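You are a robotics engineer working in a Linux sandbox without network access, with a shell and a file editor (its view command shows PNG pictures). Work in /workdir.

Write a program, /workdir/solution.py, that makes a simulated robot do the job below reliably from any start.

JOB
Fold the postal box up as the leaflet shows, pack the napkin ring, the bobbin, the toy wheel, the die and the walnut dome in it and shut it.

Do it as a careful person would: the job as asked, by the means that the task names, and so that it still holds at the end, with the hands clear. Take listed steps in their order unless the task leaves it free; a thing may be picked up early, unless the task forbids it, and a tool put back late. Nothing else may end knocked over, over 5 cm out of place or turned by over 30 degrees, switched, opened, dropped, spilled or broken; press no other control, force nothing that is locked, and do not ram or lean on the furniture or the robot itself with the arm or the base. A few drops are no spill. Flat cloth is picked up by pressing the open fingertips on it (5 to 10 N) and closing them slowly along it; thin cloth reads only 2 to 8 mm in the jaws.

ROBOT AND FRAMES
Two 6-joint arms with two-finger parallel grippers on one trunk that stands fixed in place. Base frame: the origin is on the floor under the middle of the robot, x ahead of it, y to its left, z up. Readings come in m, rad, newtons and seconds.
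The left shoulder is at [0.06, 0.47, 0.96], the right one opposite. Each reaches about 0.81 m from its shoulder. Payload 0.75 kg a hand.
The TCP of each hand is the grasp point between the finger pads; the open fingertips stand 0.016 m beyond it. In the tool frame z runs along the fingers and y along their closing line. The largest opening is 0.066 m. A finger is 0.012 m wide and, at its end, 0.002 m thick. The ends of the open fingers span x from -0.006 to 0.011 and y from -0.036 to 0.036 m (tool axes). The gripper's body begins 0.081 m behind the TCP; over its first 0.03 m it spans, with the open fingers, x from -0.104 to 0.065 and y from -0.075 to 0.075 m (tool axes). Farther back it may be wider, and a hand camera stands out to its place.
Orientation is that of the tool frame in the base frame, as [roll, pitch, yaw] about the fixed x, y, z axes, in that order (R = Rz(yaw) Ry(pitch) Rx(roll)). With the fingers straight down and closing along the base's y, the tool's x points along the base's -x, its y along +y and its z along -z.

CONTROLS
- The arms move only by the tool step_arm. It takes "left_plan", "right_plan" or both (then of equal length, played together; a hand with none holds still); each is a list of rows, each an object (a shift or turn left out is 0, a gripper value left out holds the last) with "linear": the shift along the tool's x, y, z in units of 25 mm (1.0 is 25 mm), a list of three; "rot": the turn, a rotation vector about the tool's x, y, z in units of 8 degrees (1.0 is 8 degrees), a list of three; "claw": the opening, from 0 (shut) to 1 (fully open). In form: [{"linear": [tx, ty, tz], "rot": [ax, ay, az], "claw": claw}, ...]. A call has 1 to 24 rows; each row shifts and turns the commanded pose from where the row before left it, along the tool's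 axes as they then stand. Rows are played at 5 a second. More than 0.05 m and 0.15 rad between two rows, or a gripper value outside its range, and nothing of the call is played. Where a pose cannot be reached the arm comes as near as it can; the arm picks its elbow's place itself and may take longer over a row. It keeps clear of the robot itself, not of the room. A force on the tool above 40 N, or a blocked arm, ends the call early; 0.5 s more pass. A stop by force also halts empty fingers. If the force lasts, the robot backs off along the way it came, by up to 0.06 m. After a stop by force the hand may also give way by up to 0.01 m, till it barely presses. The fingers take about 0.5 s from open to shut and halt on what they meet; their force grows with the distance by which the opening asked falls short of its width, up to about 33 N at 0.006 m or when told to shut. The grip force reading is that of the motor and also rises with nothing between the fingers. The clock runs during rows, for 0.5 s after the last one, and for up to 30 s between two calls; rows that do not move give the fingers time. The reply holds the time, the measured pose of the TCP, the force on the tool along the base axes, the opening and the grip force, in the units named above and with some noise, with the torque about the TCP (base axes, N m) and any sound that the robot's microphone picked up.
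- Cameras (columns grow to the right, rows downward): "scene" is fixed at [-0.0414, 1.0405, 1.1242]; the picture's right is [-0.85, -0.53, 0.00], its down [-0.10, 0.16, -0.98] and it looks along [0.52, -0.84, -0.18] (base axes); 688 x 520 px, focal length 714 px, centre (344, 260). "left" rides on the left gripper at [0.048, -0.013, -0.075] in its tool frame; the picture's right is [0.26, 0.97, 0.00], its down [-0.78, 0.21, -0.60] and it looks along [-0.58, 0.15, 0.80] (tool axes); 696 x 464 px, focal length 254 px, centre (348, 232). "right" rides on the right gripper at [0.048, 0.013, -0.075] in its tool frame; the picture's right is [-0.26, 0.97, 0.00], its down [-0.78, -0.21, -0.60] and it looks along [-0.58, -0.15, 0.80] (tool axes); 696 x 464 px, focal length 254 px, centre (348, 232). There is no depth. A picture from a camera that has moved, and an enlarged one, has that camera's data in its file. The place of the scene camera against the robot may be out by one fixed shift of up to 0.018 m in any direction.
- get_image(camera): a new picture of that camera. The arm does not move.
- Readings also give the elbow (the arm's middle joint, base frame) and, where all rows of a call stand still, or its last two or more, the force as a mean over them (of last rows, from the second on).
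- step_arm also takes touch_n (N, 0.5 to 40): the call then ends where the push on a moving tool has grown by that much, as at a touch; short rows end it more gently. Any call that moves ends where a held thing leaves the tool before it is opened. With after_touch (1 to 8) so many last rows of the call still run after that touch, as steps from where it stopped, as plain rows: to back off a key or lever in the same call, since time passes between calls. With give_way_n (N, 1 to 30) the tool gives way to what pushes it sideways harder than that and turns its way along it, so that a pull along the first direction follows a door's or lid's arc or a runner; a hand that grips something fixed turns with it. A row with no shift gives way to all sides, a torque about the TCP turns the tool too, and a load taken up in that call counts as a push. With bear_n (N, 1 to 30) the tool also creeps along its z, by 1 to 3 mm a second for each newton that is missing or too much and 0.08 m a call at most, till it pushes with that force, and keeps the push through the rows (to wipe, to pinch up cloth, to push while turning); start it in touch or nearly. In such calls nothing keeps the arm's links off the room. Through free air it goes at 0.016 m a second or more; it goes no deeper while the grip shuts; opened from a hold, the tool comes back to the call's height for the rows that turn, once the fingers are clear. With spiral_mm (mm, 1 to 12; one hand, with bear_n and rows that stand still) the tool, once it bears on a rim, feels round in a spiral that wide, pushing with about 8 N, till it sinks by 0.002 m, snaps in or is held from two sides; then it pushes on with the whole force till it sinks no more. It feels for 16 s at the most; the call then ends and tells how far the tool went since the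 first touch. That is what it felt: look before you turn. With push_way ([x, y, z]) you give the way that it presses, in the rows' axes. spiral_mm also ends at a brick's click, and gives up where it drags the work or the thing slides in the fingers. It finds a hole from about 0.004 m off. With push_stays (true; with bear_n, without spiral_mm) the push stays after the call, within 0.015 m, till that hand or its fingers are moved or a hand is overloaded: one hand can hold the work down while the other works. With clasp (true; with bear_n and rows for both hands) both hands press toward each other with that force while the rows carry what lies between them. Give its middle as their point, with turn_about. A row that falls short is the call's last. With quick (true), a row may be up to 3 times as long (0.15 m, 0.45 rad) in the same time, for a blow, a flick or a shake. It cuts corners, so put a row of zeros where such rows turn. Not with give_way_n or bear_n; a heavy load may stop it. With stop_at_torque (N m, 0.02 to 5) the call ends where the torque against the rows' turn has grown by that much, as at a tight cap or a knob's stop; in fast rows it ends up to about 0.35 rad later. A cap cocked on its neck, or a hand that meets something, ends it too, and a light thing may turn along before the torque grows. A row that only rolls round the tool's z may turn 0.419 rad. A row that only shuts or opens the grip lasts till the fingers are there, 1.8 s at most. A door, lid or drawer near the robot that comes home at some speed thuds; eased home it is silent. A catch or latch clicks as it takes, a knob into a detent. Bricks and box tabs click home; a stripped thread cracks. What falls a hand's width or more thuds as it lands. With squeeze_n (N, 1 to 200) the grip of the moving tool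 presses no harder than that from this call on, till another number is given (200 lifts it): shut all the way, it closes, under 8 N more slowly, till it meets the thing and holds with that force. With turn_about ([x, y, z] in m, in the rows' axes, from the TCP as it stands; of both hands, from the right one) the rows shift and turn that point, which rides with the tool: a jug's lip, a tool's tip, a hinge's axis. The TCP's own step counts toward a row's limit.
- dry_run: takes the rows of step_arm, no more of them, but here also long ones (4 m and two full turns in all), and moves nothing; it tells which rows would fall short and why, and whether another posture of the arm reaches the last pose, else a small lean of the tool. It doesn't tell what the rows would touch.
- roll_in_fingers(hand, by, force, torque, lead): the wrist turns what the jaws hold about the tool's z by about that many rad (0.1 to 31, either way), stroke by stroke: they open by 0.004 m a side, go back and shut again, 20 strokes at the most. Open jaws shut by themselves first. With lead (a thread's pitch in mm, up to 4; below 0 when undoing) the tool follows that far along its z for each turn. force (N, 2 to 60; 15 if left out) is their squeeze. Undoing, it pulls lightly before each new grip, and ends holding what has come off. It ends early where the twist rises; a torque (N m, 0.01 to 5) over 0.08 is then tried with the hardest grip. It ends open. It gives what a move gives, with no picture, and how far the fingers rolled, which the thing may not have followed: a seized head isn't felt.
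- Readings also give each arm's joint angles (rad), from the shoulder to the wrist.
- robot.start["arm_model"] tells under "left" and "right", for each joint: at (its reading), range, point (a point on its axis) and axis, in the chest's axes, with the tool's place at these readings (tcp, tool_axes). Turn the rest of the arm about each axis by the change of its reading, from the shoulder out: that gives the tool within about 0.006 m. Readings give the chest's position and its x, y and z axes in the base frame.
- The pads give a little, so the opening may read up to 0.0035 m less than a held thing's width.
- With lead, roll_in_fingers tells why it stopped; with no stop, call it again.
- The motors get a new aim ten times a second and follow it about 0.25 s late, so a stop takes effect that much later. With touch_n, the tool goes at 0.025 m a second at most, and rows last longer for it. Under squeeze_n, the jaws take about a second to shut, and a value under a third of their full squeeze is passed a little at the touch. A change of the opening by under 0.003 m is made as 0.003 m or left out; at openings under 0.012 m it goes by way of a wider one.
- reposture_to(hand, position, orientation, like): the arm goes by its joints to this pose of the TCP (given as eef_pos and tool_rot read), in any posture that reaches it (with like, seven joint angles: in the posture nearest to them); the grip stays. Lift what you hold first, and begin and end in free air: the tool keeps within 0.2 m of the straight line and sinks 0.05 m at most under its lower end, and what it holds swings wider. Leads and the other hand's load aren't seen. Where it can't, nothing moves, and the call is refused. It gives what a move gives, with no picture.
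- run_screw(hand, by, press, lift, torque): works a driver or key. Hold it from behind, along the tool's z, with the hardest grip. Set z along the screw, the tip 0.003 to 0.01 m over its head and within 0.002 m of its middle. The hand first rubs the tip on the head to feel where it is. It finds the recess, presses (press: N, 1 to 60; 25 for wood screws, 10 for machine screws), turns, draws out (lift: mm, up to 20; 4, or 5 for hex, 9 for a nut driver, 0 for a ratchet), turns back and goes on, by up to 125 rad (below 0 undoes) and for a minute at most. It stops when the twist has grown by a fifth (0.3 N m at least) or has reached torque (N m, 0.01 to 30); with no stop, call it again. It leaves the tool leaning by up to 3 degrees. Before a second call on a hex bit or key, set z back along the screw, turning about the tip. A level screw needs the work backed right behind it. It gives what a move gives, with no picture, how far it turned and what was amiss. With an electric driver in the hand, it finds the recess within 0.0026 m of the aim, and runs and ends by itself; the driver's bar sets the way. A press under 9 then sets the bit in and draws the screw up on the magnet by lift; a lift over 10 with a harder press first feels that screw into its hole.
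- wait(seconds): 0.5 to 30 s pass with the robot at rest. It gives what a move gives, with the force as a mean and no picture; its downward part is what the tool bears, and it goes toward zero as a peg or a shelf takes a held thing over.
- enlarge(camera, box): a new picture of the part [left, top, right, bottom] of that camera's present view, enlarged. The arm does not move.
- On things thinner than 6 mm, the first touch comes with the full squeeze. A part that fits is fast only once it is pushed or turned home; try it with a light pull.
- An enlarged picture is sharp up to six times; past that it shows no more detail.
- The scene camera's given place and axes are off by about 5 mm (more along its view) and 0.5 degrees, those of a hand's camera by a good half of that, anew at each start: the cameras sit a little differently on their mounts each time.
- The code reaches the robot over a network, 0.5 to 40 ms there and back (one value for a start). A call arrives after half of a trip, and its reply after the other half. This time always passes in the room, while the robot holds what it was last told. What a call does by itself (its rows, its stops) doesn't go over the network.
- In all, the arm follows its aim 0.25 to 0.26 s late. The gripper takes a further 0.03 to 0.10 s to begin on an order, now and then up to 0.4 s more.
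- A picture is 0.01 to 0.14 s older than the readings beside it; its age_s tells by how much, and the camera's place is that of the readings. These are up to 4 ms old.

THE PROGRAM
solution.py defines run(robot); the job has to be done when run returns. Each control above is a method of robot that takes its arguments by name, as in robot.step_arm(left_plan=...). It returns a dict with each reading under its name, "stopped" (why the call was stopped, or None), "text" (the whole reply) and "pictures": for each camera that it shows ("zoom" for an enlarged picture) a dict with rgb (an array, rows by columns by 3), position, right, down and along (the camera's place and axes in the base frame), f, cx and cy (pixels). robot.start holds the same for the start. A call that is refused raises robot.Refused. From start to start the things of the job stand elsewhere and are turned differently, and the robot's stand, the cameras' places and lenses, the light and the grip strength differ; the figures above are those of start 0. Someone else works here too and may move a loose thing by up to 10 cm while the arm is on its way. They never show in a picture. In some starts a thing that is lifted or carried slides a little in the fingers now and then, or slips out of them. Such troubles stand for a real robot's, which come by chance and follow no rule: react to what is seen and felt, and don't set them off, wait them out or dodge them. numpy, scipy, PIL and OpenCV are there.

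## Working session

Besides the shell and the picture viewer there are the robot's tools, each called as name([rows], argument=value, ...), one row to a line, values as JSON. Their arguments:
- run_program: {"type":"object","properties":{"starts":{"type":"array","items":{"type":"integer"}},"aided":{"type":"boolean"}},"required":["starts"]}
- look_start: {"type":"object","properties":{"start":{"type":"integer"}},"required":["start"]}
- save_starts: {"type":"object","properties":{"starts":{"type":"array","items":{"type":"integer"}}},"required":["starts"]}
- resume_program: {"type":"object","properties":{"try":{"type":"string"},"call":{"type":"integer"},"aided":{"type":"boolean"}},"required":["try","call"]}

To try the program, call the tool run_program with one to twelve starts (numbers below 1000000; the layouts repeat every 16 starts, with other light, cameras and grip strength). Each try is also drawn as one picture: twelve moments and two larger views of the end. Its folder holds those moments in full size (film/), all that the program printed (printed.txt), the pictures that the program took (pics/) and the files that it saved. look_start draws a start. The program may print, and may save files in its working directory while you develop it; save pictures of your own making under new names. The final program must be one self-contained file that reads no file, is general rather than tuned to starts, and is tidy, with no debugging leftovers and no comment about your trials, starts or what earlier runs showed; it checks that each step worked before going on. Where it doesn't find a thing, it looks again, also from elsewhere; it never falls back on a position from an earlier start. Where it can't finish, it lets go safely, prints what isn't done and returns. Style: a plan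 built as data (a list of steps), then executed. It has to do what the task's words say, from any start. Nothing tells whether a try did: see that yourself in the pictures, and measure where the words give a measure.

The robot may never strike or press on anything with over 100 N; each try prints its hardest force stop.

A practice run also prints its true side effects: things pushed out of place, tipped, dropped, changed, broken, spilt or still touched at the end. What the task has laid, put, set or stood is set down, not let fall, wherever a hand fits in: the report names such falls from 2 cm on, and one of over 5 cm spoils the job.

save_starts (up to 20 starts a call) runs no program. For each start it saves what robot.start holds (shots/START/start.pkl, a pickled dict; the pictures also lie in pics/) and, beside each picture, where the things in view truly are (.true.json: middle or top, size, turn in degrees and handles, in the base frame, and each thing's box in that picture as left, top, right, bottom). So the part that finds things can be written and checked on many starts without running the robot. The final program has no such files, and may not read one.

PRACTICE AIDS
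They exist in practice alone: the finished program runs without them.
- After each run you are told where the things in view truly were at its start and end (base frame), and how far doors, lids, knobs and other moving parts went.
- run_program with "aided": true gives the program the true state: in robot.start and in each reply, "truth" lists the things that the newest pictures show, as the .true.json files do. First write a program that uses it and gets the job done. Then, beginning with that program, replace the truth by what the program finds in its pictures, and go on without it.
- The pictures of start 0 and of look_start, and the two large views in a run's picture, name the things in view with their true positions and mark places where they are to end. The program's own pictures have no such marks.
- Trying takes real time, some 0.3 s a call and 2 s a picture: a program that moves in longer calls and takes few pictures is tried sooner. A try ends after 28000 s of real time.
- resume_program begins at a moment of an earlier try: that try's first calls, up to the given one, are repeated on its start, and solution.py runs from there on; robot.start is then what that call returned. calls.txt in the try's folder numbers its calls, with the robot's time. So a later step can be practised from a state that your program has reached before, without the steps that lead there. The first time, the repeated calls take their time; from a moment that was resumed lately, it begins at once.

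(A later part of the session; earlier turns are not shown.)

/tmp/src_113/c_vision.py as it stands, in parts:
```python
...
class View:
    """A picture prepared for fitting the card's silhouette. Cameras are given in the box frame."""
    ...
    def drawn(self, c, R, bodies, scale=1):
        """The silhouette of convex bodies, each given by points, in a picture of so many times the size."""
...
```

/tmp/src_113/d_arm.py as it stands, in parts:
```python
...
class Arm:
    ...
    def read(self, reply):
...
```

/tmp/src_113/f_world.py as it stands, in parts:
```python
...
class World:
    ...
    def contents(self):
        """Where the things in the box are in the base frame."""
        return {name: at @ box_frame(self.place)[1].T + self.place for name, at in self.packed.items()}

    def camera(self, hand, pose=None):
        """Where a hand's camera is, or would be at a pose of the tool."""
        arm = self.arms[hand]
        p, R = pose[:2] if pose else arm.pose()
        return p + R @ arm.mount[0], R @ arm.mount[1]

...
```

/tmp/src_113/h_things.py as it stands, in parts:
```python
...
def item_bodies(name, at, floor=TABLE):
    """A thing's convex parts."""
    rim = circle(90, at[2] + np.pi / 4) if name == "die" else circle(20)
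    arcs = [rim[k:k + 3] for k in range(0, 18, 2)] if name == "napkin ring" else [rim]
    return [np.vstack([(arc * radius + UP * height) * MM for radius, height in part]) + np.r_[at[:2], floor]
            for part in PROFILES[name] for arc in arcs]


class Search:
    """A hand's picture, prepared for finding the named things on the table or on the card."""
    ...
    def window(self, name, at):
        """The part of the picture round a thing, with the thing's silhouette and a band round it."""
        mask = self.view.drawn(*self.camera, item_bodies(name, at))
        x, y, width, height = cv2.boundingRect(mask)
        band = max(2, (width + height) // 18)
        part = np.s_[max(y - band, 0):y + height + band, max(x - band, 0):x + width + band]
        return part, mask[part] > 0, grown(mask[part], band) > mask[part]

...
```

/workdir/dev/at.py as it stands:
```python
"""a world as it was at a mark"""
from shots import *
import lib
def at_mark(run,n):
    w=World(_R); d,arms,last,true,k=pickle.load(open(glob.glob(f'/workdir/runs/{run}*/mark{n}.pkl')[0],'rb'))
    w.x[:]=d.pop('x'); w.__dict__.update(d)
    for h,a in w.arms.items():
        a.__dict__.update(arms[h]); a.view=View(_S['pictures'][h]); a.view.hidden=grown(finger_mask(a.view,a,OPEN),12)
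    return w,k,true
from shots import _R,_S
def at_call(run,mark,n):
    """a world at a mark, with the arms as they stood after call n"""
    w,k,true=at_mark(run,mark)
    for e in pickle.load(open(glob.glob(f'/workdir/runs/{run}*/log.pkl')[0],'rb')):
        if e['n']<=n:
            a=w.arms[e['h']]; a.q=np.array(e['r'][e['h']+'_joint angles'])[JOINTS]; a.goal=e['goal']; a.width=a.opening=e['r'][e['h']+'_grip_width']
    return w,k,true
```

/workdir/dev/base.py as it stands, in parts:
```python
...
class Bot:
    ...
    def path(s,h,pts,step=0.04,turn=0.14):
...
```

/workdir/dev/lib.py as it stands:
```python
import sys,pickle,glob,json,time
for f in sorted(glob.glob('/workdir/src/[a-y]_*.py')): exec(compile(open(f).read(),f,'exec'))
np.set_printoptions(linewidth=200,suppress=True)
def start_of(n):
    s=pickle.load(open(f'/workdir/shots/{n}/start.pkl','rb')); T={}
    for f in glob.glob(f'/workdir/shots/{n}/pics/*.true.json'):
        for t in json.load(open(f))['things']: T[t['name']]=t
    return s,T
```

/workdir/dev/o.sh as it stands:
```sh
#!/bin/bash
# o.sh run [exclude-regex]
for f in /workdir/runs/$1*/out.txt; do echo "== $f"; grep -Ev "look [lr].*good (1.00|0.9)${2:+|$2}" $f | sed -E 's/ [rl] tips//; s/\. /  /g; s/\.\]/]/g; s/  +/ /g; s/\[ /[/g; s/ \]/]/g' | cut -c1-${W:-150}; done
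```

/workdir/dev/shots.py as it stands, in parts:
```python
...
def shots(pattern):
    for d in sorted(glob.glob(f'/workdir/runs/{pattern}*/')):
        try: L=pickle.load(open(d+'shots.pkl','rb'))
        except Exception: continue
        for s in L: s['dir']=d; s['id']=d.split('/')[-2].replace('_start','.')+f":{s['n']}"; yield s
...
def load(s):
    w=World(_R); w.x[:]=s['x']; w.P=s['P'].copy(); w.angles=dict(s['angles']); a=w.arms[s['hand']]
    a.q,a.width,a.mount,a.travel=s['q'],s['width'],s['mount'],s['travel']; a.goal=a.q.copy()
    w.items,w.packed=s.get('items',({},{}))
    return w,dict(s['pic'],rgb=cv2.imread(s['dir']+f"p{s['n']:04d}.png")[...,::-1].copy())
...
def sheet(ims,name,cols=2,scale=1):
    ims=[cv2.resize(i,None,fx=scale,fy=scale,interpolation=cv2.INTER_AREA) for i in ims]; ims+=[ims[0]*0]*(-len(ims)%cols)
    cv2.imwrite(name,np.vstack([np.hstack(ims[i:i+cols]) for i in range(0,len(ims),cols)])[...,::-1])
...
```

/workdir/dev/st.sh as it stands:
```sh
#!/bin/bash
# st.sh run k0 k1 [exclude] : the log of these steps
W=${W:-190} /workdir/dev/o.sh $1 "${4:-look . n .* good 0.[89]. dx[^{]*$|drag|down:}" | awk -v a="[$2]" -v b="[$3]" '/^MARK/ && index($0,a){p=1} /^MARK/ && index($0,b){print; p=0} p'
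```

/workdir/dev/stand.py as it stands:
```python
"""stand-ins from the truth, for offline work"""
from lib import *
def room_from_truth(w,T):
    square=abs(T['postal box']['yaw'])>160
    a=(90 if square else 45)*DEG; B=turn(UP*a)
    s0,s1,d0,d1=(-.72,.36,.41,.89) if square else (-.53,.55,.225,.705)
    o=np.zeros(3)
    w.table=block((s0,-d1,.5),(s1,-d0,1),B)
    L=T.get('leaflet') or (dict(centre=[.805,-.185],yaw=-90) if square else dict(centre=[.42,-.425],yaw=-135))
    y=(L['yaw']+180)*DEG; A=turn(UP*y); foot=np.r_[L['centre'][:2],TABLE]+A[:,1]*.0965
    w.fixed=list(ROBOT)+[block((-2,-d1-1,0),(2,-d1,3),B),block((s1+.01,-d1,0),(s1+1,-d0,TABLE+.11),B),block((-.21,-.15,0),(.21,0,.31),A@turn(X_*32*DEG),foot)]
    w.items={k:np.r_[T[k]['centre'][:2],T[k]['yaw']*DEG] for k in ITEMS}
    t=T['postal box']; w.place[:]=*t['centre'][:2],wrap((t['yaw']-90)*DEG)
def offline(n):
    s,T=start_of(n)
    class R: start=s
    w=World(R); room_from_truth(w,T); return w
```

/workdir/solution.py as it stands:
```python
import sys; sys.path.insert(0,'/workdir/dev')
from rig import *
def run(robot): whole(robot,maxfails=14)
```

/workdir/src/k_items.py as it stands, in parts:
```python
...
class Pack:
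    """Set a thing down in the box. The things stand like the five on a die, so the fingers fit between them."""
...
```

```bash
cd /workdir && for s in 31 34 40 46 48; do echo "== $s"; grep -B5 "STOP.*force" runs/115_start$s/out.txt | grep -v "   T \|look" | cut -c1-170; done
```

```text
== 31
MARK 672 1258s 944s  [17] fold the left lid wing to 50 degrees
  route from [0.329 0.327] 53 -> here right cost 0.14 score 1.16 {'most': 39} (-1, 0)
 678 touch: r tips [-210.7 -50.2 1.6] [-210.6 -115.5 -1.6] lag [-0.3 -0.2 0.4] F [ 0. -0. 9.] w 65.4/66.0 sq 0
 681 down: r tips [-210.7 -53.3 1. ] [-210.6 -115.5 -1.6] lag [-0. 3. 0.8] F [ 3. -6. 26.] w 62.3/62.3 sq 0
   STOP 682 stopped in row 1 (right hand): the force on the tool passed its limit at 40 N (the readings are from after the stop); th
--
 725 pry 6 53.8: r tips [-210.7 -51.8 1.3] [-210.8 -105.1 5.9] lag [ 0.2 -0.6 1.5] F [ 5. -11. 25.] w 53.6/45.8 sq 9
 726 roll 20 71 44.3: r tips [-210.9 -52.  1.6] [-211. -93.9 16.4] lag [ 0.4 -0.6 1.5] F [ 6. -2. 20.] w 44.5/44.3 sq 0
 727 roll 34 99 34.5: r tips [-210.9 -52.3 1.8] [-211.2 -81.4 21.3] lag [ 0.6 -0.3 1.6] F [ 0. -3. 22.] w 35.0/34.5 sq 0
 728 roll 39 126 20.7: r tips [-211.5 -53.6 2.2] [-211.5 -69. 14.6] lag [0.9 0.6 1.9] F [-1. -3. 22.] w 19.8/20.7 sq 0
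 729 roll 39 153 11.9: r tips [-212. -54.5 2.1] [-212. -62.7 8.8] lag [1.4 1.2 2.1] F [-0. -5. 22.] w 10.6/11.9 sq 0
   STOP 730 stopped in row 12 (right hand): the force on the tool passed its limit at 42 N (the readings are from after the stop); t
== 34
 655 pry 9 52.2: r tips [-212.5 -49.9 1. ] [-212.4 -101.3 8.6] lag [0.1 0. 0.9] F [ 3. -10. 26.] w 52.0/43.7 sq 8
 656 roll 23 78 42.5: r tips [-212.6 -50.1 1.4] [-212.5 -88.9 17.7] lag [ 0.1 -0.2 1.2] F [ 2. -4. 21.] w 42.1/42.5 sq 0
 657 roll 37 106 32.3: r tips [-212.7 -50.2 1.7] [-212.7 -77.2 22.1] lag [0.2 0.7 0.8] F [-3. -4. 22.] w 33.8/32.3 sq 0
 658 roll 39 133 19.1: r tips [-212.7 -50.4 1.9] [-212.6 -64. 13. ] lag [ 0.2 -0.4 1.6] F [-4. -5. 20.] w 17.5/19.1 sq 0
 659 roll 39 160 9.5: r tips [-212.7 -51.4 1.9] [-212.7 -58.7 7.8] lag [0.2 1.2 1.2] F [-3. -7. 28.] w 9.4/9.5 sq 0
   STOP 660 stopped in row 10 (right hand): the force on the tool passed its limit at 40 N (the readings are from after the stop); t
== 40
MARK 124 260s 355s  [3] fold the left side to 24 degrees
  route from [0.185 0.31 ] 48 -> here right cost 0.05 score 1.25 {'most': 44} (-1, 0)
 130 touch: r tips [ -0.8 -64. 2.1] [ -1.5 -129.2 -0.8] lag [ 1.1 1.1 -0.7] F [-4. 0. 16.] w 65.3/66.0 sq 0
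 133 down: r tips [ -1.4 -66.3 2.2] [ -1.6 -129. -0.5] lag [ 0.5 2.9 -0.8] F [ 3. -4. 20.] w 62.7/61.6 sq 1
   STOP 135 stopped in row 3 (right hand): the force on the tool passed its limit at 40 N (the readings are from after the stop); th
--
MARK 664 1250s 919s  [17] fold the left lid wing to 50 degrees
  route from [0.372 0.342] 45 -> here right cost 0.14 score 1.16 {'most': 39} (-1, 0)
 670 touch: r tips [-210.6 -51.4 2.3] [-210.9 -117.3 -0.5] lag [-0.2 1.3 -0.5] F [-3. 0. 10.] w 66.0/66.0 sq 0
 673 down: r tips [-210.4 -54.1 2.5] [-210.8 -117.5 -0.2] lag [-0.1 3.6 -0.6] F [-2. -5. 27.] w 63.4/61.6 sq 2
   STOP 674 stopped in row 1 (right hand): the force on the tool passed its limit at 40 N (the readings are from after the stop); th
== 46
 110 touch: r tips [ -26.6 -127.7 0.2] [-26.6 -63.3 2.9] lag [ 1.6 -0.1 0.1] F [-1. 6. 14.] w 64.5/66.0 sq 0
 113 down: r tips [ -27.2 -125.2 0.3] [-26.8 -64.2 2.6] lag [0.4 0.6 0.3] F [ 3. -4. 18.] w 61.1/61.4 sq 0
 115 pry 1 54.2: r tips [ -28.6 -119.9 3.1] [-28.8 -65.9 2.6] lag [ 1.9 -0.7 0.8] F [ 1. -14. 20.] w 54.0/46.9 sq 14
 116 pry 9 53.4: r tips [ -28.3 -118.4 10.4] [-28.5 -65.6 2.7] lag [ 1.8 -1. 0.9] F [ -0. -15. 32.] w 53.3/46.9 sq 16
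   STOP 117 stopped in row 3 (right hand): the force on the tool passed its limit at 40 N (the readings are from after the stop); th
== 48
MARK 23 53s 47s  [0] fold the right side to 24 degrees
  route from [-0.197  0.536] 89 -> here right cost 0.45 score 0.85 {'most': 34} (-1, 10)
 31 touch: r tips [-24.5 62.9 1.6] [-24.7 128.9 -1.5] lag [-0.4 -0.3 0.8] F [-2. 2. 12.] w 66.0/66.0 sq 0
 34 down: r tips [-24.8 63.6 0.6] [-25. 127. -1.9] lag [ 0.2 -1. 1.5] F [-3. 5. 28.] w 63.4/62.6 sq 1
   STOP 35 stopped in row 1 (right hand): the force on the tool passed its limit at 40 N (the readings are from after the stop); th
--
 601 sweep 40: l tips [105.3 -21.2 17.8] [ 58.8 -21.3 64.7] lag [ 3.7 -0.7 0.1] F [ 3. 0. -8.] w 66.0/66.0 sq 0
 602 sweep 68: l tips [ 96.9 -20.7 24.4] [ 50.4 -20.7 71.2] lag [ 1.6 -1.2 1.6] F [ 4. -2. -6.] w 66.0/66.0 sq 1
 603 sweep 83: l tips [ 89.3 -20.4 26.9] [ 42.8 -20.3 73.8] lag [ 2.2 -1.6 0.8] F [ 6. 3. -0.] w 66.0/66.0 sq 0
 604 sweep 87: l tips [ 86.8 -20.2 27.7] [ 40.3 -20.4 74.6] lag [ 2.7 -1.7 0.2] F [8. 4. 0.] w 66.0/66.0 sq 0
 604 upright: l tips [ 86.8 -20.2 27.7] [ 40.3 -20.4 74.6] lag [ 2.7 -1.7 0.2] F [8. 4. 0.] w 66.0/66.0 sq 0
   STOP 605 stopped in row 2 (right hand): the force on the tool passed its limit at 40 N (the readings are from after the stop); th
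--
 665 pry 8 54.1: r tips [-238.7 55.1 0.6] [-238.9 108.5 8.4] lag [0.9 0.1 2.6] F [-1. 10. 26.] w 54.0/45.3 sq 16
 666 pry 17 51.9: r tips [-238.4 55.4 1. ] [-238.6 105.1 16.1] lag [ 0.7 -0.4 2.7] F [-2. 9. 28.] w 52.0/45.3 sq 12
 667 pry 26 49.0: r tips [-238.5 55.  1.3] [-238.6 99.1 23.1] lag [0.7 0.1 2.5] F [-3. 11. 27.] w 49.2/42.2 sq 9
 668 pry 35 45.4: r tips [-238.5 55.2 1.5] [-238.5 91.9 27.5] lag [0.7 0.1 2.8] F [-5. 13. 30.] w 45.0/39.1 sq 7
 669 pry 44 40.6: r tips [-238.5 54.7 0.9] [-238.4 84.5 30.1] lag [0.7 0.2 3.1] F [-5. 14. 31.] w 41.8/34.6 sq 6
   STOP 670 stopped in row 5 (right hand): the force on the tool passed its limit at 40 N (the readings are from after the stop); th
```

```bash
cd /workdir && dev/st.sh 115_start39 24 25 'XXX'; grep -h "packed" runs/115_*/out.txt | awk '{print $3,$NF}' | sort | awk '{a[$1]=a[$1]" "$2} END{for(k in a) print k,a[k]}'; grep -B8 -A3 "not pinned" runs/115_start37/out.txt | cut -c1-200; grep -h "took" runs/115_*/out.txt | awk '{print $3, $(NF-2)}' | sort | awk '{a[$1]=a[$1]" "substr($2,1,4)} END{for(k in a) print k,a[k]}'
```

```text
MARK 807 1530s 1100s [24] pack the bobbin
 route from [0.241 0.289] 62 -> [0.255 0.326] 65 left cost 0.00 score 1.07 {} 
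 815 drag: [-7.8 -33.6 0.7] [-63.6 -37.3 1.2] lag [0.9 -6.6 0.5] F [-4 8 17] w 56.0/56.0 sq 0
 T 818 {box: (0.406, -0.057, 62.0, 0), napkin ring: (0.415, -0.101, 0.757, 0)}
 route from [0.252 0.323] 62 -> here left cost 0.00 score 1.07 {} 
 823 spot bobbin 0.95 moved [0 -1.5] err [-0.7 -1.3] {'bob': 1.6, 'wal': 14.6, 'toy': 14.5, 'die': 13.5}
 826 took bobbin: [48.5 -149 17.4] [47.3 -181.5 17.2] lag [-0.7 -1.4 0.1] F [-3 1 2] w 32.6/0.0 sq 16
 T 829 {bobbin: (0.404, -0.059, 0.817, 1)}
 833 left bobbin: [-21.5 19.9 81.7] [3.4 -26.3 81.9] lag [0.6 0.3 1.3] F [5 -2 -2] w 52.5/52.6 sq 0
 T 834 {bobbin: (0.405, -0.058, 0.759, 0)}
 834 packed bobbin 0.32
Trying to pack the bobbin: the bobbin does not show in the box.
 items toy 2.0 0.92 [-0.8 -0.3] wal 6.4 0.77 [-0.8 0.2] die 7.3 0.71 [-0.8 -0.3]
 items toy 2.0 0.92 [-0.3 -0.3] die 3.4 0.88 [0.2 -1.3] wal 6.4 0.77 [-0.3 0.2] bob 30.5 0.14 [8.2 -41.3]
 T 849 {lid: -1}
 items toy 2.0 0.92 [-0.3 -0.2] die 3.4 0.88 [0.2 -1.2] wal 6.4 0.77 [-0.3 0.3] bob 30.5 0.14 [8.2 -41.2]
 items wal 1.8 0.93 [-0.3 0.8] toy 2.0 0.92 [-0.3 -0.2] die 3.4 0.88 [0.2 -1.2] bob 29.2 0.19 [9.7 -28.2]
 items wal 1.7 0.94 [1.2 2.4] toy 2.0 0.92 [-0.3 -0.1] die 3.4 0.88 [0.2 -1.1] bob 29.2 0.19 [9.7 -28.1]
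 items wal 1.7 0.94 [1.2 2.4] toy 2.0 0.92 [-0.3 -0.1] die 3.3 0.87 [0.7 -0.6] bob 10.3 0.65 [1.2 -1.1]
MARK 861 1642s 1157s [25] pack the toy wheel
walnut  0.73 0.73 0.74 0.75 0.79 0.80 0.81 0.82 0.83 0.87
die  0.53 0.57 0.58 0.59 0.61 0.61 0.66 0.75 0.80 0.85
bobbin  0.32 0.62 0.68 0.70 0.72 0.80 0.83 0.84 0.89 0.90
toy  0.55 0.62 0.64 0.68 0.71 0.72 0.77 0.80 0.81 0.88
napkin  0.76 0.84 0.86 0.87 0.89 0.89 0.89 0.89 0.91 0.92
 505 roll 27 153 24.5: r tips [88.1 0.3 1.9] [108.9 0.5 12.2] lag [-0.3 -0.2 1.8] F [ 3. -1. 19.] w 23.2/24.5 sq 0
 506 roll 0 180 18.3: r tips [86.8 1.2 4. ] [106.8 1.2 3.7] lag [-0.5 -0.9 -1.7] F [-7. 1. 21.] w 20.0/18.3 sq 0
   T 511 {inner wall: 86, wall top: 10, box: (0.311, -0.173, 47.0, 0)}
  doubt 9.9  511 look r n 171 good 0.99 dx [ 2.5 -0.3 -0.1] err [2.8 0.8] 0.5 {'wall top': (46, 10), 'inner wall': (44, 86)}
MARK 511 980s 786s  [13] bend the front wall to 13 degrees
  route from [0.101 0.343] 47 -> here left cost 0.44 score 0.87 {'most': 108} (1, -27)
  518 look r n 33 good 0.94 dx [0.  0.2 0.2] err [3.  0.8] 0.5 
 524 pin: r tips [-58.1 0.2 0.8] [-62.3 0.2 0.7] lag [ 0.2 -0.2 0.7] F [ 1. 0. 12.] w 4.2/4.0 sq 0
Trying to bend the front wall to 13 degrees: the box is not pinned.
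  doubt 11.7  531 look r n 174 good 0.91 dx [ 0.7  0.  -0.2] err [3.5 0.2] 0.5 {'front wall': (0, 0), 'wall top': (50, None), 'inner wall': (47, 86)}
  533 look r n 265 good 0.94 dx [-2.2 -0.3 -0. ] err [4.6 1.6] 0.5 
  items wal 2.0 0.92 [-1.6  1.9] toy 2.5 0.93 [-1.1  1.4] die 3.8 0.85 [-1.6 -0.6] nap 5.3 0.86 [-1.1  1.4] bob 6.5 0.78 [-2.1  0.4]
bobbin:  30.4 30.6 30.8 30.8 30.9 31.2 31.4 32.2 32.3 32.3 32.4 32.5 32.5 32.6 32.6 32.6 32.6 32.7 32.7 32.7 32.7
walnut  38.4 38.4 38.4 38.4 38.4 38.4 38.5 38.6 38.7 38.7 38.7 38.7 38.8 38.9
toy  39.4 39.4 39.5 39.5 39.5 39.6 39.6 39.6 39.6 39.7 39.7 39.7 39.8 39.8 39.8 39.9 39.9 39.9 40.0
die:  29.0 29.0 29.0 29.0 29.1 29.1 29.2 29.2 29.2 29.3 29.3 29.4 29.4 29.4 29.4 29.4 29.4
napkin  39.9 39.9 39.9 39.9 40.0 40.0 40.0 40.0 40.3 40.6 40.8 40.9 40.9 40.9 41.0 41.0 41.1 41.2 41.3 41.3
```

```bash
cd /workdir && sed -n 1,60p src/j_two.py; sed -n '/^class Arm/,$p' src/d_arm.py
```

```text
# ---------------------------------------------------------------- steps for two hands
# The card springs back harder than the box is heavy, so one hand pins the box while the other works.

def pins(spots, solids, for_fingers, sides=range(0, 360, 30), slant=0):
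    """Ways to pin the box with shut fingertips at one of these points (mm), leaning to and coming from one of these sides."""
    ways = []
    for spot, lean, side, yaw in product(spots, (0, 12, 22, 32, 41), sides, range(0, 360, 90)):
        if lean or side < sides[0] + 70:
            at = np.array(spot) * MM + UP * 4.8 * MM * sin(lean)
            pose = tool_at(at, leaning(lean * DEG, level(side * DEG)), level((side + yaw) * DEG), 0, 4 * MM)
            first = pose[0] - 0.06 * leaning(slant * DEG, level(side * DEG)), *pose[1:]
            way = Way([first, pose], (lean / 60) ** 2, [at * [1, 1, 0]])
            if way.room(solids, for_fingers) > 0:
                ways.append(way)
    return ways


def take_places(world, way, pose, force):
    """Bring the working hand to its first pose and pin the box with the other."""
    holder = way.holders[0]
    above = world.to_base(holder.pose(0))
    if world.crowded(way.hand, pose) and world.crowded(holder.hand, above):
        world.rest(holder.hand)
    elif world.crowded(way.hand, pose):
        world.travel(holder.hand, above)
    world.travel(way.hand, pose)
    pin(world, holder, force)


def pin(world, way, force):
    arm = world.arms[way.hand]
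    world.travel(arm.hand, world.to_base(way.pose(0)))
    world.look(arm.hand)
    pose = world.to_base(way.pose(1))
    arm.move([raised(pose, 10 * MM)], step=12 * MM, free=True)
    arm.settle(*raised(pose, 7 * MM)[:2], tries=1)
    arm.move([pose], step=4 * MM, rest=0)
    arm.bear(pose, force)
    arm.eased = 0
    note(world, arm, "pin")
    if arm.force[2] < 0.5 * force or arm.pose()[0][2] < pose[0][2] - 8 * MM:
        raise Failed("the box is not pinned")


def unpin(world, way):
    """Lift the pinning hand and draw it away from the other."""
    arm = world.arms[way.hand]
    p, R = arm.pose(arm.goal)
    away = unit(unit((p - arm.other.pose()[0]) * [1, 1, 0]) + 0.5 * unit((shoulder(arm.hand) - p) * [1, 1, 0]))
    back = box_frame(world.place)[1] @ (way.p[0] - way.p[1])
    for far in (1, 0.5, 0):
        poses = [(p + step, R) for step in (UP * 0.012, back + away * 0.02 * far, back + UP * 0.015 + away * 0.07 * far)]
        ps = np.array([at for at, _ in poses])
        if joint_margin(arm.joints_for(ps, R)) > 0 and distance(placed(BODY, ps[1:], R), world.fixed).min() > 0.018:
            break
    arm.move(poses, step=20 * MM)


class Arm:
    """One arm: its readings, its calibration, and moves that allow for its joints' friction."""

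    def __init__(self, robot, hand, errors):
        self.robot, self.hand = robot, hand
        self.errors = errors    # joint offsets, tool shift, base shift, and what is left over near here
        self.clicked = False
        self.read(robot.start)
        self.doubt = np.diag(np.r_[np.zeros(6), SLACK ** 2])    # covariance of the command's shift and turn, and the bias
        self.guess_command(sag(self.q) / 2)
        self.goal = self.q.copy()
        self.opening = OPEN
        self.sense = np.zeros(6)                                # the way that each joint last moved
        self.bias = np.zeros(6)                                 # lag that is left in free air near here
        self.trim = np.zeros(6)                                 # lag that is left under a press
        self.boost = 0.0                                        # force that a press has fallen short by
        self.lead = np.zeros(6)                                 # how far the last aim lay beyond the goal
        self.travel = 0.0
        self.eased = 0                                          # how often a pinning press was too hard and was eased
        self.mount = nominal_mount(hand)
        self.load = None                                        # the name and the width of what it carries, and its way
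        self.other = None                                       # the other arm
        self.view = None                                        # a view with the open fingers in it

    def read(self, reply):
        h = self.hand
        R = Rotation.from_euler("xyz", reply[h + "_tool_rot"]).as_matrix()
        self.q = inverse(h, np.array(reply[h + "_eef_pos"]), R)
        joints = np.array(reply[h + "_joint angles"])[JOINTS]
        if not np.abs(self.q - joints).max() < 0.02:
            self.q = joints
        self.force = np.array(reply.get(h + "_mean force", reply[h + "_force"]))
        self.torque = np.array(reply[h + "_wrist_torque"])
        self.width = reply[h + "_grip_width"]
        self.squeeze = reply[h + "_finger_force"]
        self.clicked |= bool(re.search("heard:.*click", reply["text"]))

    def guess_command(self, lead):
        """Rows count from the robot's commanded pose, which is not told. It lies about so far beyond the joints."""
        self.command = forward(self.hand, self.q + lead)[:2]
        self.doubt[:6] = self.doubt[:, :6] = 0
        self.doubt[:6, :6] = np.diag([4 * MM] * 3 + [0.015] * 3) ** 2

    def forget(self, share):
        """The bias holds less well, the farther the arm goes."""
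        keep = np.r_[np.ones(6), np.full(6, np.exp(-share))]
        self.bias = self.bias * keep[6:]
        self.doubt = self.doubt * np.outer(keep, keep) + np.diag(np.r_[SLACK, SLACK] ** 2 * (1 - keep ** 2))

    def pose(self, q=None):
        """Best estimate of the true TCP and tool axes."""
        e = self.errors
        p, R, _ = forward(self.hand, (self.q if q is None else q) + e[:6])
        return p + R @ e[6:9] + e[9:12] + e[12:15], turn(e[15:18]) @ R

    def tip(self, finger=0):
        """Where a fingertip (1 or -1 along the tool's y), or the point between them, is."""
        p, R = self.pose()
        return p + R @ (TIP + Y_ * finger * self.width / 2)

    def joints_for(self, p, R):
        e = self.errors
        R = turn(-e[15:18]) @ R
        return inverse(self.hand, p - R @ e[6:9] - e[9:12] - e[12:15], R) - e[:6]

    def rows(self, q, opening, force=0.0, finger=0, shove=np.zeros(3)):
        """Rows that lead on to these joint angles, with what friction and a press on a fingertip ask for."""
        change = q - self.goal
        self.sense = np.clip(self.sense + change / 0.002, -1, 1)
        self.travel += np.abs(change).max()
        self.forget(np.abs(change).max())
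        self.goal = q
        _, R, J = forward(self.hand, q)
        lever = R @ (TIP + Y_ * finger * self.width / 2)
        aim = q + sag(q) + self.bias + self.trim + DRAG * self.sense
        if force:
            load = -J.T @ np.r_[UP, cross(lever, UP)] / STIFFNESS
            aim += min(force / 14, 1) * PRESSED_BIAS + (PRESSED_DRAG - DRAG) * self.sense
            aim += load * force + load * (self.boost + force_of(J, self.trim)[2]) * [1, 1, 1, 0, 0, 0]
        aim += J.T @ np.r_[shove, cross(lever, shove)] / STIFFNESS
        self.lead = aim - q
        return self.rows_to(*forward(self.hand, aim)[:2], opening)

    def rows_to(self, p, R, opening):
        (p0, R0), rows = self.command, []
        shift, spin = p - p0, turn_of(R0.T @ R)
        n = int(max(np.linalg.norm(shift) / 0.049, np.linalg.norm(spin) / 0.145)) + 1
        for k in range(n):
            rows.append({"linear": (R0.T @ shift / n / 0.025).tolist(), "rot": (spin / n / (8 * DEG)).tolist()})
            if opening != self.opening:
                rows[-1]["claw"] = float(np.clip((self.opening + (opening - self.opening) * (k + 1) / n) / OPEN, 0, 1))
            R0 = R0 @ turn(spin / n)
        self.command, self.opening = (p, R), opening
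        return rows

    def send(self, rows, **options):
        """Play rows and give the row that they were stopped in, if any. A stop leaves both arms without their aims."""
        reply, other = self.robot.step_arm(**{self.hand + "_plan": rows}, **options), self.other
        self.read(reply)
        other.read(reply)
        stopped, aim = reply["stopped"], other.command
        if stopped:
            self.goal, self.opening = self.q.copy(), self.width
            for arm in (self, other):
                arm.guess_command(sag(arm.q) / 2)
        elif any("out of reach" in key for key in reply):       # the aim has been cut short too
            short = np.linalg.norm(self.pose(self.goal)[0] - self.pose()[0])
            self.goal = self.q.copy()
            self.guess_command(self.lead)
            if short > 0.03:
                raise Stopped(f"the {self.hand} arm could not go on")
        if self.load and (self.width < self.load[1] - 5 * MM or "left the tool" in (stopped or "")):
            name, self.load = self.load[0], None
            raise Failed(f"the {name} slipped out")
        if not stopped:
            return None
        if "left the tool" not in stopped:
            if f"({other.hand} hand)" not in stopped or other.eased > 2:
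                other.goal = other.q.copy()
                raise Stopped(f"a move of the {self.hand} arm was {stopped}")
            other.eased, aim = other.eased + 1, raised(aim, 3 * MM)
        other.send(other.rows_to(*aim, other.opening))
        row = re.search(r"row (\d+)", stopped)
        return int(row[1]) if row else len(rows)

    def play(self, path, **options):
        """Go through a list of aims. Card that leaves the fingers is no reason to stay stopped."""
        path = list(path)
        while path:
            rows, ends = [], []
            while len(ends) < len(path) and len(rows) < 19:
                rows += self.rows(*path[len(ends)])
                ends.append(len(rows))
            row = self.send(rows, **options)
            del path[:len(ends) if row is None else np.searchsorted(ends, row)]

    def line(self, poses, opening, step, spin):
        """Joint angles and openings along straight lines through poses, each (p, R) or (p, R, opening)."""
        (p0, R0), o0, path = self.pose(self.goal), self.opening, []
        for p, R, *given in poses:
            o = given[0] if given else o0 if opening is None else opening
            w = turn_of(R0.T @ R)
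            n = int(max(np.linalg.norm(p - p0) / step, np.linalg.norm(w) / spin)) + 1
            for t in np.arange(1, n + 1) / n:
                q = self.joints_for(p0 + (p - p0) * t, R0 @ turn(w * t))
                if np.isnan(q).any():
                    raise Failed(f"out of the {self.hand} arm's reach")
                path.append((q, o if t == 1 else o0 + (o - o0) * t))
            p0, R0, o0 = p, R, o
        return path

    def learn(self, start):
        """After a move in free air, share the miss out between the bias and the command that is on record."""
        if np.linalg.norm(self.pose(self.goal)[0] - self.pose()[0]) > 0.028:
            self.goal = self.q.copy()
            self.guess_command(self.lead)
            raise Failed(f"the {self.hand} arm fell short")
        (p, _, J), centre, lever = forward(self.hand, self.q), shoulder(self.hand), np.eye(6)
        lever[:3, 3:] = -skew(p - centre)
        H = np.c_[-np.linalg.lstsq(J, lever, rcond=0.01)[0], np.eye(6)]
        moved = (np.abs(self.q - start) > 0.004) & (np.abs(self.sense) == 1)
        noise = np.array([1.5, 3, 3, 2.5, 2.5, 2.5]) * np.where(moved, 1e-3, 2e-3)
        gain = self.doubt @ H.T @ np.linalg.inv(H @ self.doubt @ H.T + np.diag(noise ** 2))
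        shift, spin, bias = np.split(gain @ np.clip(self.goal - self.q, -0.03, 0.03), [3, 6])
        self.command = centre + shift + turn(spin) @ (self.command[0] - centre), turn(spin) @ self.command[1]
        self.doubt = self.doubt - gain @ H @ self.doubt + np.diag([0.1 * MM] * 3 + [3e-4] * 3 + [0] * 6) ** 2
        self.bias = self.bias + bias
        self.forget(0.1)

    def move(self, poses, opening=None, step=6 * MM, spin=3 * DEG, rest=1, free=False, **options):
        """Go along straight lines through true tool poses."""
        start, path = self.q, self.line(poses, opening, step, spin)
        self.trim, self.boost = np.zeros(6), 0.0
        self.play(path + path[-1:] * rest, **options)
        if free:
            self.learn(start)

    def press(self, poses, force, finger=0, opening=None, step=6 * MM, spin=3 * DEG, shove=np.zeros(3), **options):
        """Go through poses while a fingertip bears down; what is amiss is made up for in the next call."""
        if not self.trim.any():
            self.sense[1:3] = 0
        qs, openings = zip(*self.line(poses, opening, step, spin))
        if openings[-1] != self.opening:                        # the fingers answer a row sooner than the arm
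            qs, openings = qs + qs[-1:], (self.opening,) + openings
        self.play([(q, o, force, finger, shove) for q, o in zip(qs, openings)], **options)
        self.adapt(force)

    def trace(self, poses, finger, shove, most=14.0, **options):
        """Go through poses against a load on a fingertip; what the arm is off by is made up for in the next call."""
        path = [(self.joints_for(p, R), opening, 0, finger, shove) for p, R, opening in poses]
        if np.isnan([step[0] for step in path]).any():
            raise Failed(f"out of the {self.hand} arm's reach")
        self.play(path + path[-1:], **options)
        self.trim = self.trim + 0.5 * (self.goal - self.q)
        self.trim *= min(1, most / np.linalg.norm(force_of(forward(self.hand, self.q)[2], self.trim)))

    def insist(self, pose, finger, shove, within=2 * MM, tries=3):
        """Keep at a pose till the fingertip is there."""
        for _ in range(tries):
            if np.linalg.norm(pose[0] + pose[1] @ (TIP + Y_ * finger * self.width / 2) - self.tip(finger)) < within:
                break
            self.trace([pose], finger, shove)

    def bear(self, pose, force, finger=0, shares=(0.5, 0.85, 1)):
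        """Build up a press at one pose. What the resting joints' friction holds back comes once they move."""
        for share in shares:
            self.press([pose], force * share, finger)
            self.boost = min(self.boost, 3)
            if self.force[2] > force - 2:
                break

    def adapt(self, force):
        J, miss = forward(self.hand, self.q)[2], self.goal - self.q
        miss -= np.linalg.lstsq(J, np.eye(6)[2] * (J[2] @ miss), rcond=0.01)[0]
        self.trim = np.clip(self.trim + 0.6 * miss, -0.06, 0.06)
        self.boost = np.clip(self.boost + 0.6 * (force - self.force[2]), -14, 14)

    def swing(self, postures, opening=None):
        """A move by the joints, in free air."""
        corners = np.array([self.goal, *np.atleast_2d(postures)])
        if np.isnan(corners).any():
            raise Failed(f"out of the {self.hand} arm's reach")
        start, self.trim = self.q, np.zeros(6)
        way = np.r_[0, np.cumsum((np.abs(np.diff(corners, axis=0)) * [1, 1, 1, 0.6, 0.6, 0.6]).max(1) + 1e-9)]
        n = int(way[-1] / 0.07) + 2
        at = way[-1] * (1 - np.cos(np.pi * np.r_[1:n + 1, n] / n)) / 2
        opening = self.opening if opening is None else opening
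        self.play([(np.array([np.interp(s, way, joint) for joint in corners.T]), opening) for s in at])
        self.learn(start)

    def settle(self, p, R, within=0.8 * MM, tries=3):
        """Come to rest at a pose in free air."""
        for _ in range(tries):
            self.move([(p, R)], free=True)
            now, axes_now = self.pose()
            if np.linalg.norm(now - p) < within and np.linalg.norm(turn_of(axes_now @ R.T)) < 0.7 * DEG:
                break

    def grip(self, opening, **options):
        for _ in range(2):
            if self.send([{"linear": [0, 0, 0], "claw": opening / OPEN}, {"linear": [0, 0, 0]}], **options) is None:
                break
        self.opening = opening
```

```bash
cd /workdir && cat dev/shots.py | head -30; sed -n 84,130p dev/rig.py | cut -c1-220; cat dev/s.sh
```

```text
"""logged pictures with the state they were taken in"""
import os
from lib import *
from stand import room_from_truth
_S=pickle.load(open('/workdir/shots/3/start.pkl','rb'))
class _R: start=_S
def shots(pattern):
    for d in sorted(glob.glob(f'/workdir/runs/{pattern}*/')):
        try: L=pickle.load(open(d+'shots.pkl','rb'))
        except Exception: continue
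        for s in L: s['dir']=d; s['id']=d.split('/')[-2].replace('_start','.')+f":{s['n']}"; yield s
def shot(i):
    r,n=i.split(':'); return next(s for s in shots(r.replace('.','_start')) if s['id']==i)
def load(s):
    w=World(_R); w.x[:]=s['x']; w.P=s['P'].copy(); w.angles=dict(s['angles']); a=w.arms[s['hand']]
    a.q,a.width,a.mount,a.travel=s['q'],s['width'],s['mount'],s['travel']; a.goal=a.q.copy()
    w.items,w.packed=s.get('items',({},{}))
    return w,dict(s['pic'],rgb=cv2.imread(s['dir']+f"p{s['n']:04d}.png")[...,::-1].copy())
def true_angles(s): return {**s['angles'],**{k[11:]:t['now']*DEG for k,t in s['truth'].items() if 'now' in t and k[11:] in PANELS}}
def overlay(view,c,R,angles,im=None,col=(255,255,0)):
    im=view.pic['rgb'].copy() if im is None else im
    i,px,n,b=view.edges(c,R,angles)
    for p,k in zip(px,b): cv2.circle(im,tuple(map(int,(p*4).round())),4,(255,0,255) if k else col,-1,shift=2)
    return im
def sheet(ims,name,cols=2,scale=1):
    ims=[cv2.resize(i,None,fx=scale,fy=scale,interpolation=cv2.INTER_AREA) for i in ims]; ims+=[ims[0]*0]*(-len(ims)%cols)
    cv2.imwrite(name,np.vstack([np.hstack(ims[i:i+cols]) for i in range(0,len(ims),cols)])[...,::-1])
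def label(im,t): cv2.putText(im,t,(4,22),0,.7,(0,0,0),4); cv2.putText(im,t,(4,22),0,.7,(255,255,255),1); return im
def overlay(view,c,R,angles,im=None,col=(255,255,0)):
    im=view.pic['rgb'].copy() if im is None else im
def state(w,k):
    d={k:v for k,v in w.__dict__.items() if k not in('robot','arms')}
    return pickle.dumps((d,{h:{k:v for k,v in a.__dict__.items() if k not in('robot','errors','view','other')} for h,a in w.arms.items()},LAST,TRUE,k))
def mark(w,k,extra=''):
    open(f'mark{w.robot.n}.pkl','wb').write(state(w,k)); print('MARK',w.robot.n,f'{w.robot.clock:.0f}s {time.time()-OPT["t0"]:.0f}s  [{k}]',extra); done()
def begin(robot,run=None,call=0,**opt):
    sys.stdout=open('out.txt','w',buffering=1); OPT.update(opt,t0=time.time())
    w=World(Counted(robot,call)); k=0; OPT['w']=w
    if run:
        d,arms,last,true,k=pickle.load(open(glob.glob(f'/workdir/runs/{run}*/mark{call}.pkl')[0],'rb'))
        w.x[:]=d.pop('x'); w.__dict__.update(d); LAST.update(last); TRUE.update(true)
        for h,a in w.arms.items():
            a.__dict__.update(arms[h])
            if 'doubt' not in arms[h]: a.bias=np.zeros(6); a.doubt[:6,:6]*=2
        pics=pickle.load(open(glob.glob(f'/workdir/runs/{run}*/pics.pkl')[0],'rb'))
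    else: pics=robot.start['pictures']; TRUE.update({t['name']:t for t in robot.start.get('truth',[])})
    pickle.dump(pics,open('pics.pkl','wb')); OPT['scenepic']=pics['scene']
    for h,a in w.arms.items(): a.view=View(pics[h]); a.view.hidden=grown(finger_mask(a.view,a,OPEN),12)
    return w,k
def truth_survey(w):
    pics=w.robot.start['pictures']
    for h,a in w.arms.items(): a.mount,g=fit_mount(pics[h],h,a.width); print(h,g)
    room_from_truth(w,TRUE); w.disturbed(.005,.02); w.rest('left'); w.inspect('right'); w.rest('right'); w.inspect('left')
def go(w,k0,k1=99,levels={},plan=None):
    plan=plan or make_plan(); P=Planner(w)
    try:
        for k in range(k0,min(k1,len(plan))):
            OPT['step']=k; OPT['level']=levels.get(k,1); mark(w,k,plan[k].what); carry_out(w,P,plan[k:])
        mark(w,k+1,'end')
    except (Exception,SystemExit): traceback.print_exc(file=sys.stdout,limit=-3,chain=False)
    finally: done()
def whole(robot,k1=99,levels={},**opt):
    w,k=begin(robot,**opt)
    try: survey(w)
    except Exception: traceback.print_exc(file=sys.stdout); return done()
    go(w,0,k1,levels)
    for h in HANDS:
        with suppress(Failed): w.rest(h)
def done(): pickle.dump(SHOTS,open('shots.pkl','wb')); pickle.dump(LOG,open('log.pkl','wb'))
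#!/bin/bash
# s.sh run call k1 [levels] [opts]
cat > /workdir/solution.py <<F
import sys; sys.path.insert(0,'/workdir/dev')
from rig import *
def run(robot):
    w,k=begin(robot,'$1',$2,${5:-maxfails=1}); go(w,k,$3,levels={$4})
F
```

```bash
cd /workdir && cat > /tmp/bare.py <<'E'
import sys; sys.path.insert(0,'/workdir/dev')
from at import *
import re
for d in sorted(glob.glob('/workdir/runs/115_*/')):
    run=d.split('/')[-2]; S={s['n']:s for s in shots(run)}
    for n,name in re.findall(r'(\d+) packed ([a-z ]+) ',open(d+'out.txt').read()):
        n=int(n)
        if not os.path.exists(d+f'mark{n}.pkl'): print(run,n,'no mark'); continue
        w,k,true=at_mark(run,n); s=S[n]; pic=load(s)[1]; view=View(pic); out=[]
        present=list(w.packed)
        for nm in ITEMS:
            if nm not in present: w.packed[nm]=np.r_[np.array(Pack.SLOTS[nm])*MM,0]
            at=w.contents()[nm]; se=Search(w,s['hand'],view,[nm]); part,mask,band=se.window(nm,at); e=se.evidence[part][mask]
            vis=(e!=0).mean() if len(e) else 0
            out.append(f"{nm[:3]}{'+' if nm in present else '-'} {vis:.1f} {e[e!=0].mean() if vis else 0:5.2f}")
            if nm not in present: del w.packed[nm]
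        print(run[-2:],n,' | '.join(out))
E
python /tmp/bare.py
```

```text
29 845 nap+ 1.0  0.99 | bob- 0.5 -1.00 | toy- 0.9 -1.00 | die- 0.1 -1.00 | wal- 0.0  0.00
29 861 nap+ 0.9  0.83 | bob+ 1.0  0.90 | toy- 0.8 -1.00 | die- 0.9 -0.91 | wal- 0.7 -1.00
29 878 nap+ 1.0  0.76 | bob+ 1.0  0.76 | toy+ 1.0  0.74 | die- 1.0 -1.00 | wal- 0.0  0.00
29 894 nap+ 1.0  0.94 | bob+ 0.9  1.00 | toy+ 0.0  0.00 | die+ 1.0  0.38 | wal- 0.0  0.00
29 909 nap+ 0.0  0.00 | bob+ 0.8  0.74 | toy+ 0.8  0.97 | die+ 0.9  0.98 | wal+ 0.9  0.93
31 904 nap+ 1.0  0.96 | bob- 0.9 -1.00 | toy- 0.1 -1.00 | die- 1.0 -0.99 | wal- 0.0  0.00
31 921 nap+ 0.7  0.97 | bob+ 1.0  0.35 | toy- 0.6 -0.92 | die- 1.0 -1.00 | wal- 1.0 -1.00
31 949 nap+ 0.9  0.94 | bob+ 1.0  0.46 | toy+ 1.0  0.79 | die- 0.0  0.00 | wal- 1.0 -1.00
31 965 nap+ 1.0  0.90 | bob+ 0.8  0.83 | toy+ 0.0  0.00 | die+ 0.9  0.62 | wal- 0.0 -1.00
31 981 nap+ 0.1  1.00 | bob+ 0.9  0.21 | toy+ 0.4  0.94 | die+ 1.0  0.44 | wal+ 1.0  0.94
34 796 nap+ 1.0  0.91 | bob- 1.0 -1.00 | toy- 0.7 -1.00 | die- 0.7 -1.00 | wal- 1.0 -0.99
34 812 nap+ 0.9  0.66 | bob+ 1.0  0.81 | toy- 0.9 -1.00 | die- 0.9 -1.00 | wal- 0.8 -1.00
34 828 nap+ 1.0  0.86 | bob+ 0.8  0.70 | toy+ 1.0  0.43 | die- 0.3 -1.00 | wal- 1.0 -1.00
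34 844 nap+ 0.9  0.76 | bob+ 0.6  0.96 | toy+ 0.0  0.00 | die+ 0.7  0.60 | wal- 0.6 -1.00
34 860 nap+ 0.0  0.00 | bob+ 0.8  0.93 | toy+ 0.0  0.00 | die+ 0.9  0.68 | wal+ 0.9  0.92
35 784 nap+ 1.0  0.94 | bob- 0.5 -1.00 | toy- 1.0 -1.00 | die- 0.5 -1.00 | wal- 0.0 -1.00
35 805 nap+ 0.9  0.77 | bob+ 1.0  0.77 | toy- 0.9 -1.00 | die- 0.9 -0.99 | wal- 0.7 -1.00
35 822 nap+ 0.7  0.99 | bob+ 0.9  0.96 | toy+ 1.0  0.49 | die- 0.0  0.00 | wal- 0.9 -1.00
35 838 nap+ 0.9  0.86 | bob+ 0.5  0.95 | toy+ 0.0  0.00 | die+ 0.7  0.72 | wal- 0.0  0.00
35 854 nap+ 0.0  0.00 | bob+ 0.9  0.96 | toy+ 0.6  0.99 | die+ 1.0  0.73 | wal+ 1.0  0.99
37 854 nap+ 1.0  0.95 | bob- 0.8 -1.00 | toy- 0.8 -1.00 | die- 0.9 -1.00 | wal- 0.0  0.00
37 870 nap+ 0.9  0.93 | bob+ 1.0  0.84 | toy- 0.8 -1.00 | die- 0.9 -0.99 | wal- 0.9 -1.00
37 886 nap+ 0.9  0.89 | bob+ 1.0  0.74 | toy+ 1.0  0.60 | die- 0.8 -1.00 | wal- 0.0 -1.00
37 902 nap+ 0.9  0.85 | bob+ 0.8  0.91 | toy+ 0.0  0.00 | die+ 0.9  0.59 | wal- 0.7 -1.00
37 918 nap+ 0.0  0.00 | bob+ 0.8 -0.39 | toy+ 0.8  0.97 | die+ 1.0  0.56 | wal+ 0.8  0.98
38 826 nap+ 1.0  0.98 | bob- 0.9 -1.00 | toy- 0.0  0.00 | die- 1.0 -0.98 | wal- 0.0  0.00
38 842 nap+ 1.0  0.89 | bob+ 1.0  0.48 | toy- 0.9 -1.00 | die- 0.6 -1.00 | wal- 0.3 -1.00
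38 858 nap+ 0.9  0.84 | bob+ 0.6  0.42 | toy+ 1.0  0.57 | die- 0.4 -1.00 | wal- 0.9 -1.00
38 877 nap+ 0.9  0.63 | bob+ 0.7  0.88 | toy+ 0.0  0.00 | die+ 0.9  0.59 | wal- 0.3 -0.90
38 893 nap+ 0.0  0.00 | bob+ 0.9  0.60 | toy+ 0.8  0.88 | die+ 1.0  0.74 | wal+ 1.0  0.97
39 807 nap+ 1.0  0.97 | bob- 0.6 -1.00 | toy- 0.8 -1.00 | die- 0.7 -1.00 | wal- 0.0  0.00
115_start39 834 no mark
39 878 nap+ 0.2  0.96 | bob+ 0.8  0.87 | toy+ 0.9  0.51 | die- 0.0  0.00 | wal- 0.9 -1.00
39 897 nap+ 0.8  0.80 | bob+ 0.7  0.93 | toy+ 0.0  0.00 | die+ 0.9  0.82 | wal- 0.0  0.00
39 913 nap+ 0.9  0.78 | bob+ 1.0  0.14 | toy+ 0.6  0.74 | die+ 0.8  0.91 | wal+ 1.0  0.98
40 901 nap+ 1.0  0.88 | bob- 0.8 -1.00 | toy- 0.0  0.00 | die- 1.0 -1.00 | wal- 0.0  0.00
40 917 nap+ 0.9  0.68 | bob+ 0.9  0.68 | toy- 0.3 -1.00 | die- 0.8 -0.97 | wal- 0.9 -1.00
40 933 nap+ 0.9  0.84 | bob+ 0.6  0.43 | toy+ 1.0  0.76 | die- 0.5 -1.00 | wal- 0.9 -1.00
40 950 nap+ 0.6 -1.00 | bob+ 0.8  0.30 | toy+ 0.0  0.00 | die+ 1.0  0.64 | wal- 1.0 -0.97
40 966 nap+ 0.0  0.00 | bob+ 0.8 -0.10 | toy+ 0.6  0.99 | die+ 0.9  0.94 | wal+ 1.0  0.84
46 861 nap+ 1.0  0.86 | bob- 0.7 -1.00 | toy- 0.3 -1.00 | die- 0.9 -1.00 | wal- 0.0  0.00
46 876 nap+ 1.0  0.89 | bob+ 1.0  0.87 | toy- 0.6 -1.00 | die- 1.0 -1.00 | wal- 0.8 -1.00
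46 893 nap+ 0.9  0.90 | bob+ 0.8  0.95 | toy+ 1.0  0.37 | die- 0.0  0.00 | wal- 0.0  0.00
46 906 nap+ 1.0  0.80 | bob+ 0.5  0.56 | toy+ 0.2 -0.23 | die+ 1.0  0.39 | wal- 1.0 -1.00
46 920 nap+ 0.0 -1.00 | bob+ 0.7  0.63 | toy+ 1.0  0.31 | die+ 1.0  0.42 | wal+ 1.0  0.89
48 874 nap+ 1.0  0.89 | bob- 0.7 -1.00 | toy- 0.2 -1.00 | die- 0.9 -1.00 | wal- 0.0  0.00
48 887 nap+ 0.9  0.87 | bob+ 0.9  0.65 | toy- 1.0 -1.00 | die- 1.0 -1.00 | wal- 0.9 -1.00
48 901 nap+ 1.0  0.77 | bob+ 0.7  0.63 | toy+ 1.0  0.62 | die- 0.3 -1.00 | wal- 1.0 -1.00
48 915 nap+ 1.0  0.83 | bob+ 0.9  0.62 | toy+ 0.9  0.56 | die+ 1.0  0.94 | wal- 0.3 -1.00
48 932 nap+ 1.0  0.59 | bob+ 0.9  0.71 | toy+ 0.6  0.17 | die+ 0.4  0.60 | wal+ 1.0  0.67
```

```bash
cd /workdir && python - <<'E'
import sys; sys.path.insert(0,'/workdir/dev')
from at import *
ims=[]
for run,n in(('115_start40',950),('115_start37',918)):
    w,k,true=at_mark(run,n); s=next(s for s in shots(run) if s['n']==n); pic=load(s)[1]; view=View(pic); im=pic['rgb'].copy()
    for nm,at in w.contents().items():
        m=view.drawn(*w.camera(s['hand']),item_bodies(nm,at)); c,_=cv2.findContours(m.astype('u1'),cv2.RETR_EXTERNAL,cv2.CHAIN_APPROX_NONE); cv2.drawContours(im,c,-1,(0,255,0),1)
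    ims.append(im)
sheet(ims,'/tmp/m.png')
E
```

```text
(no output)
```

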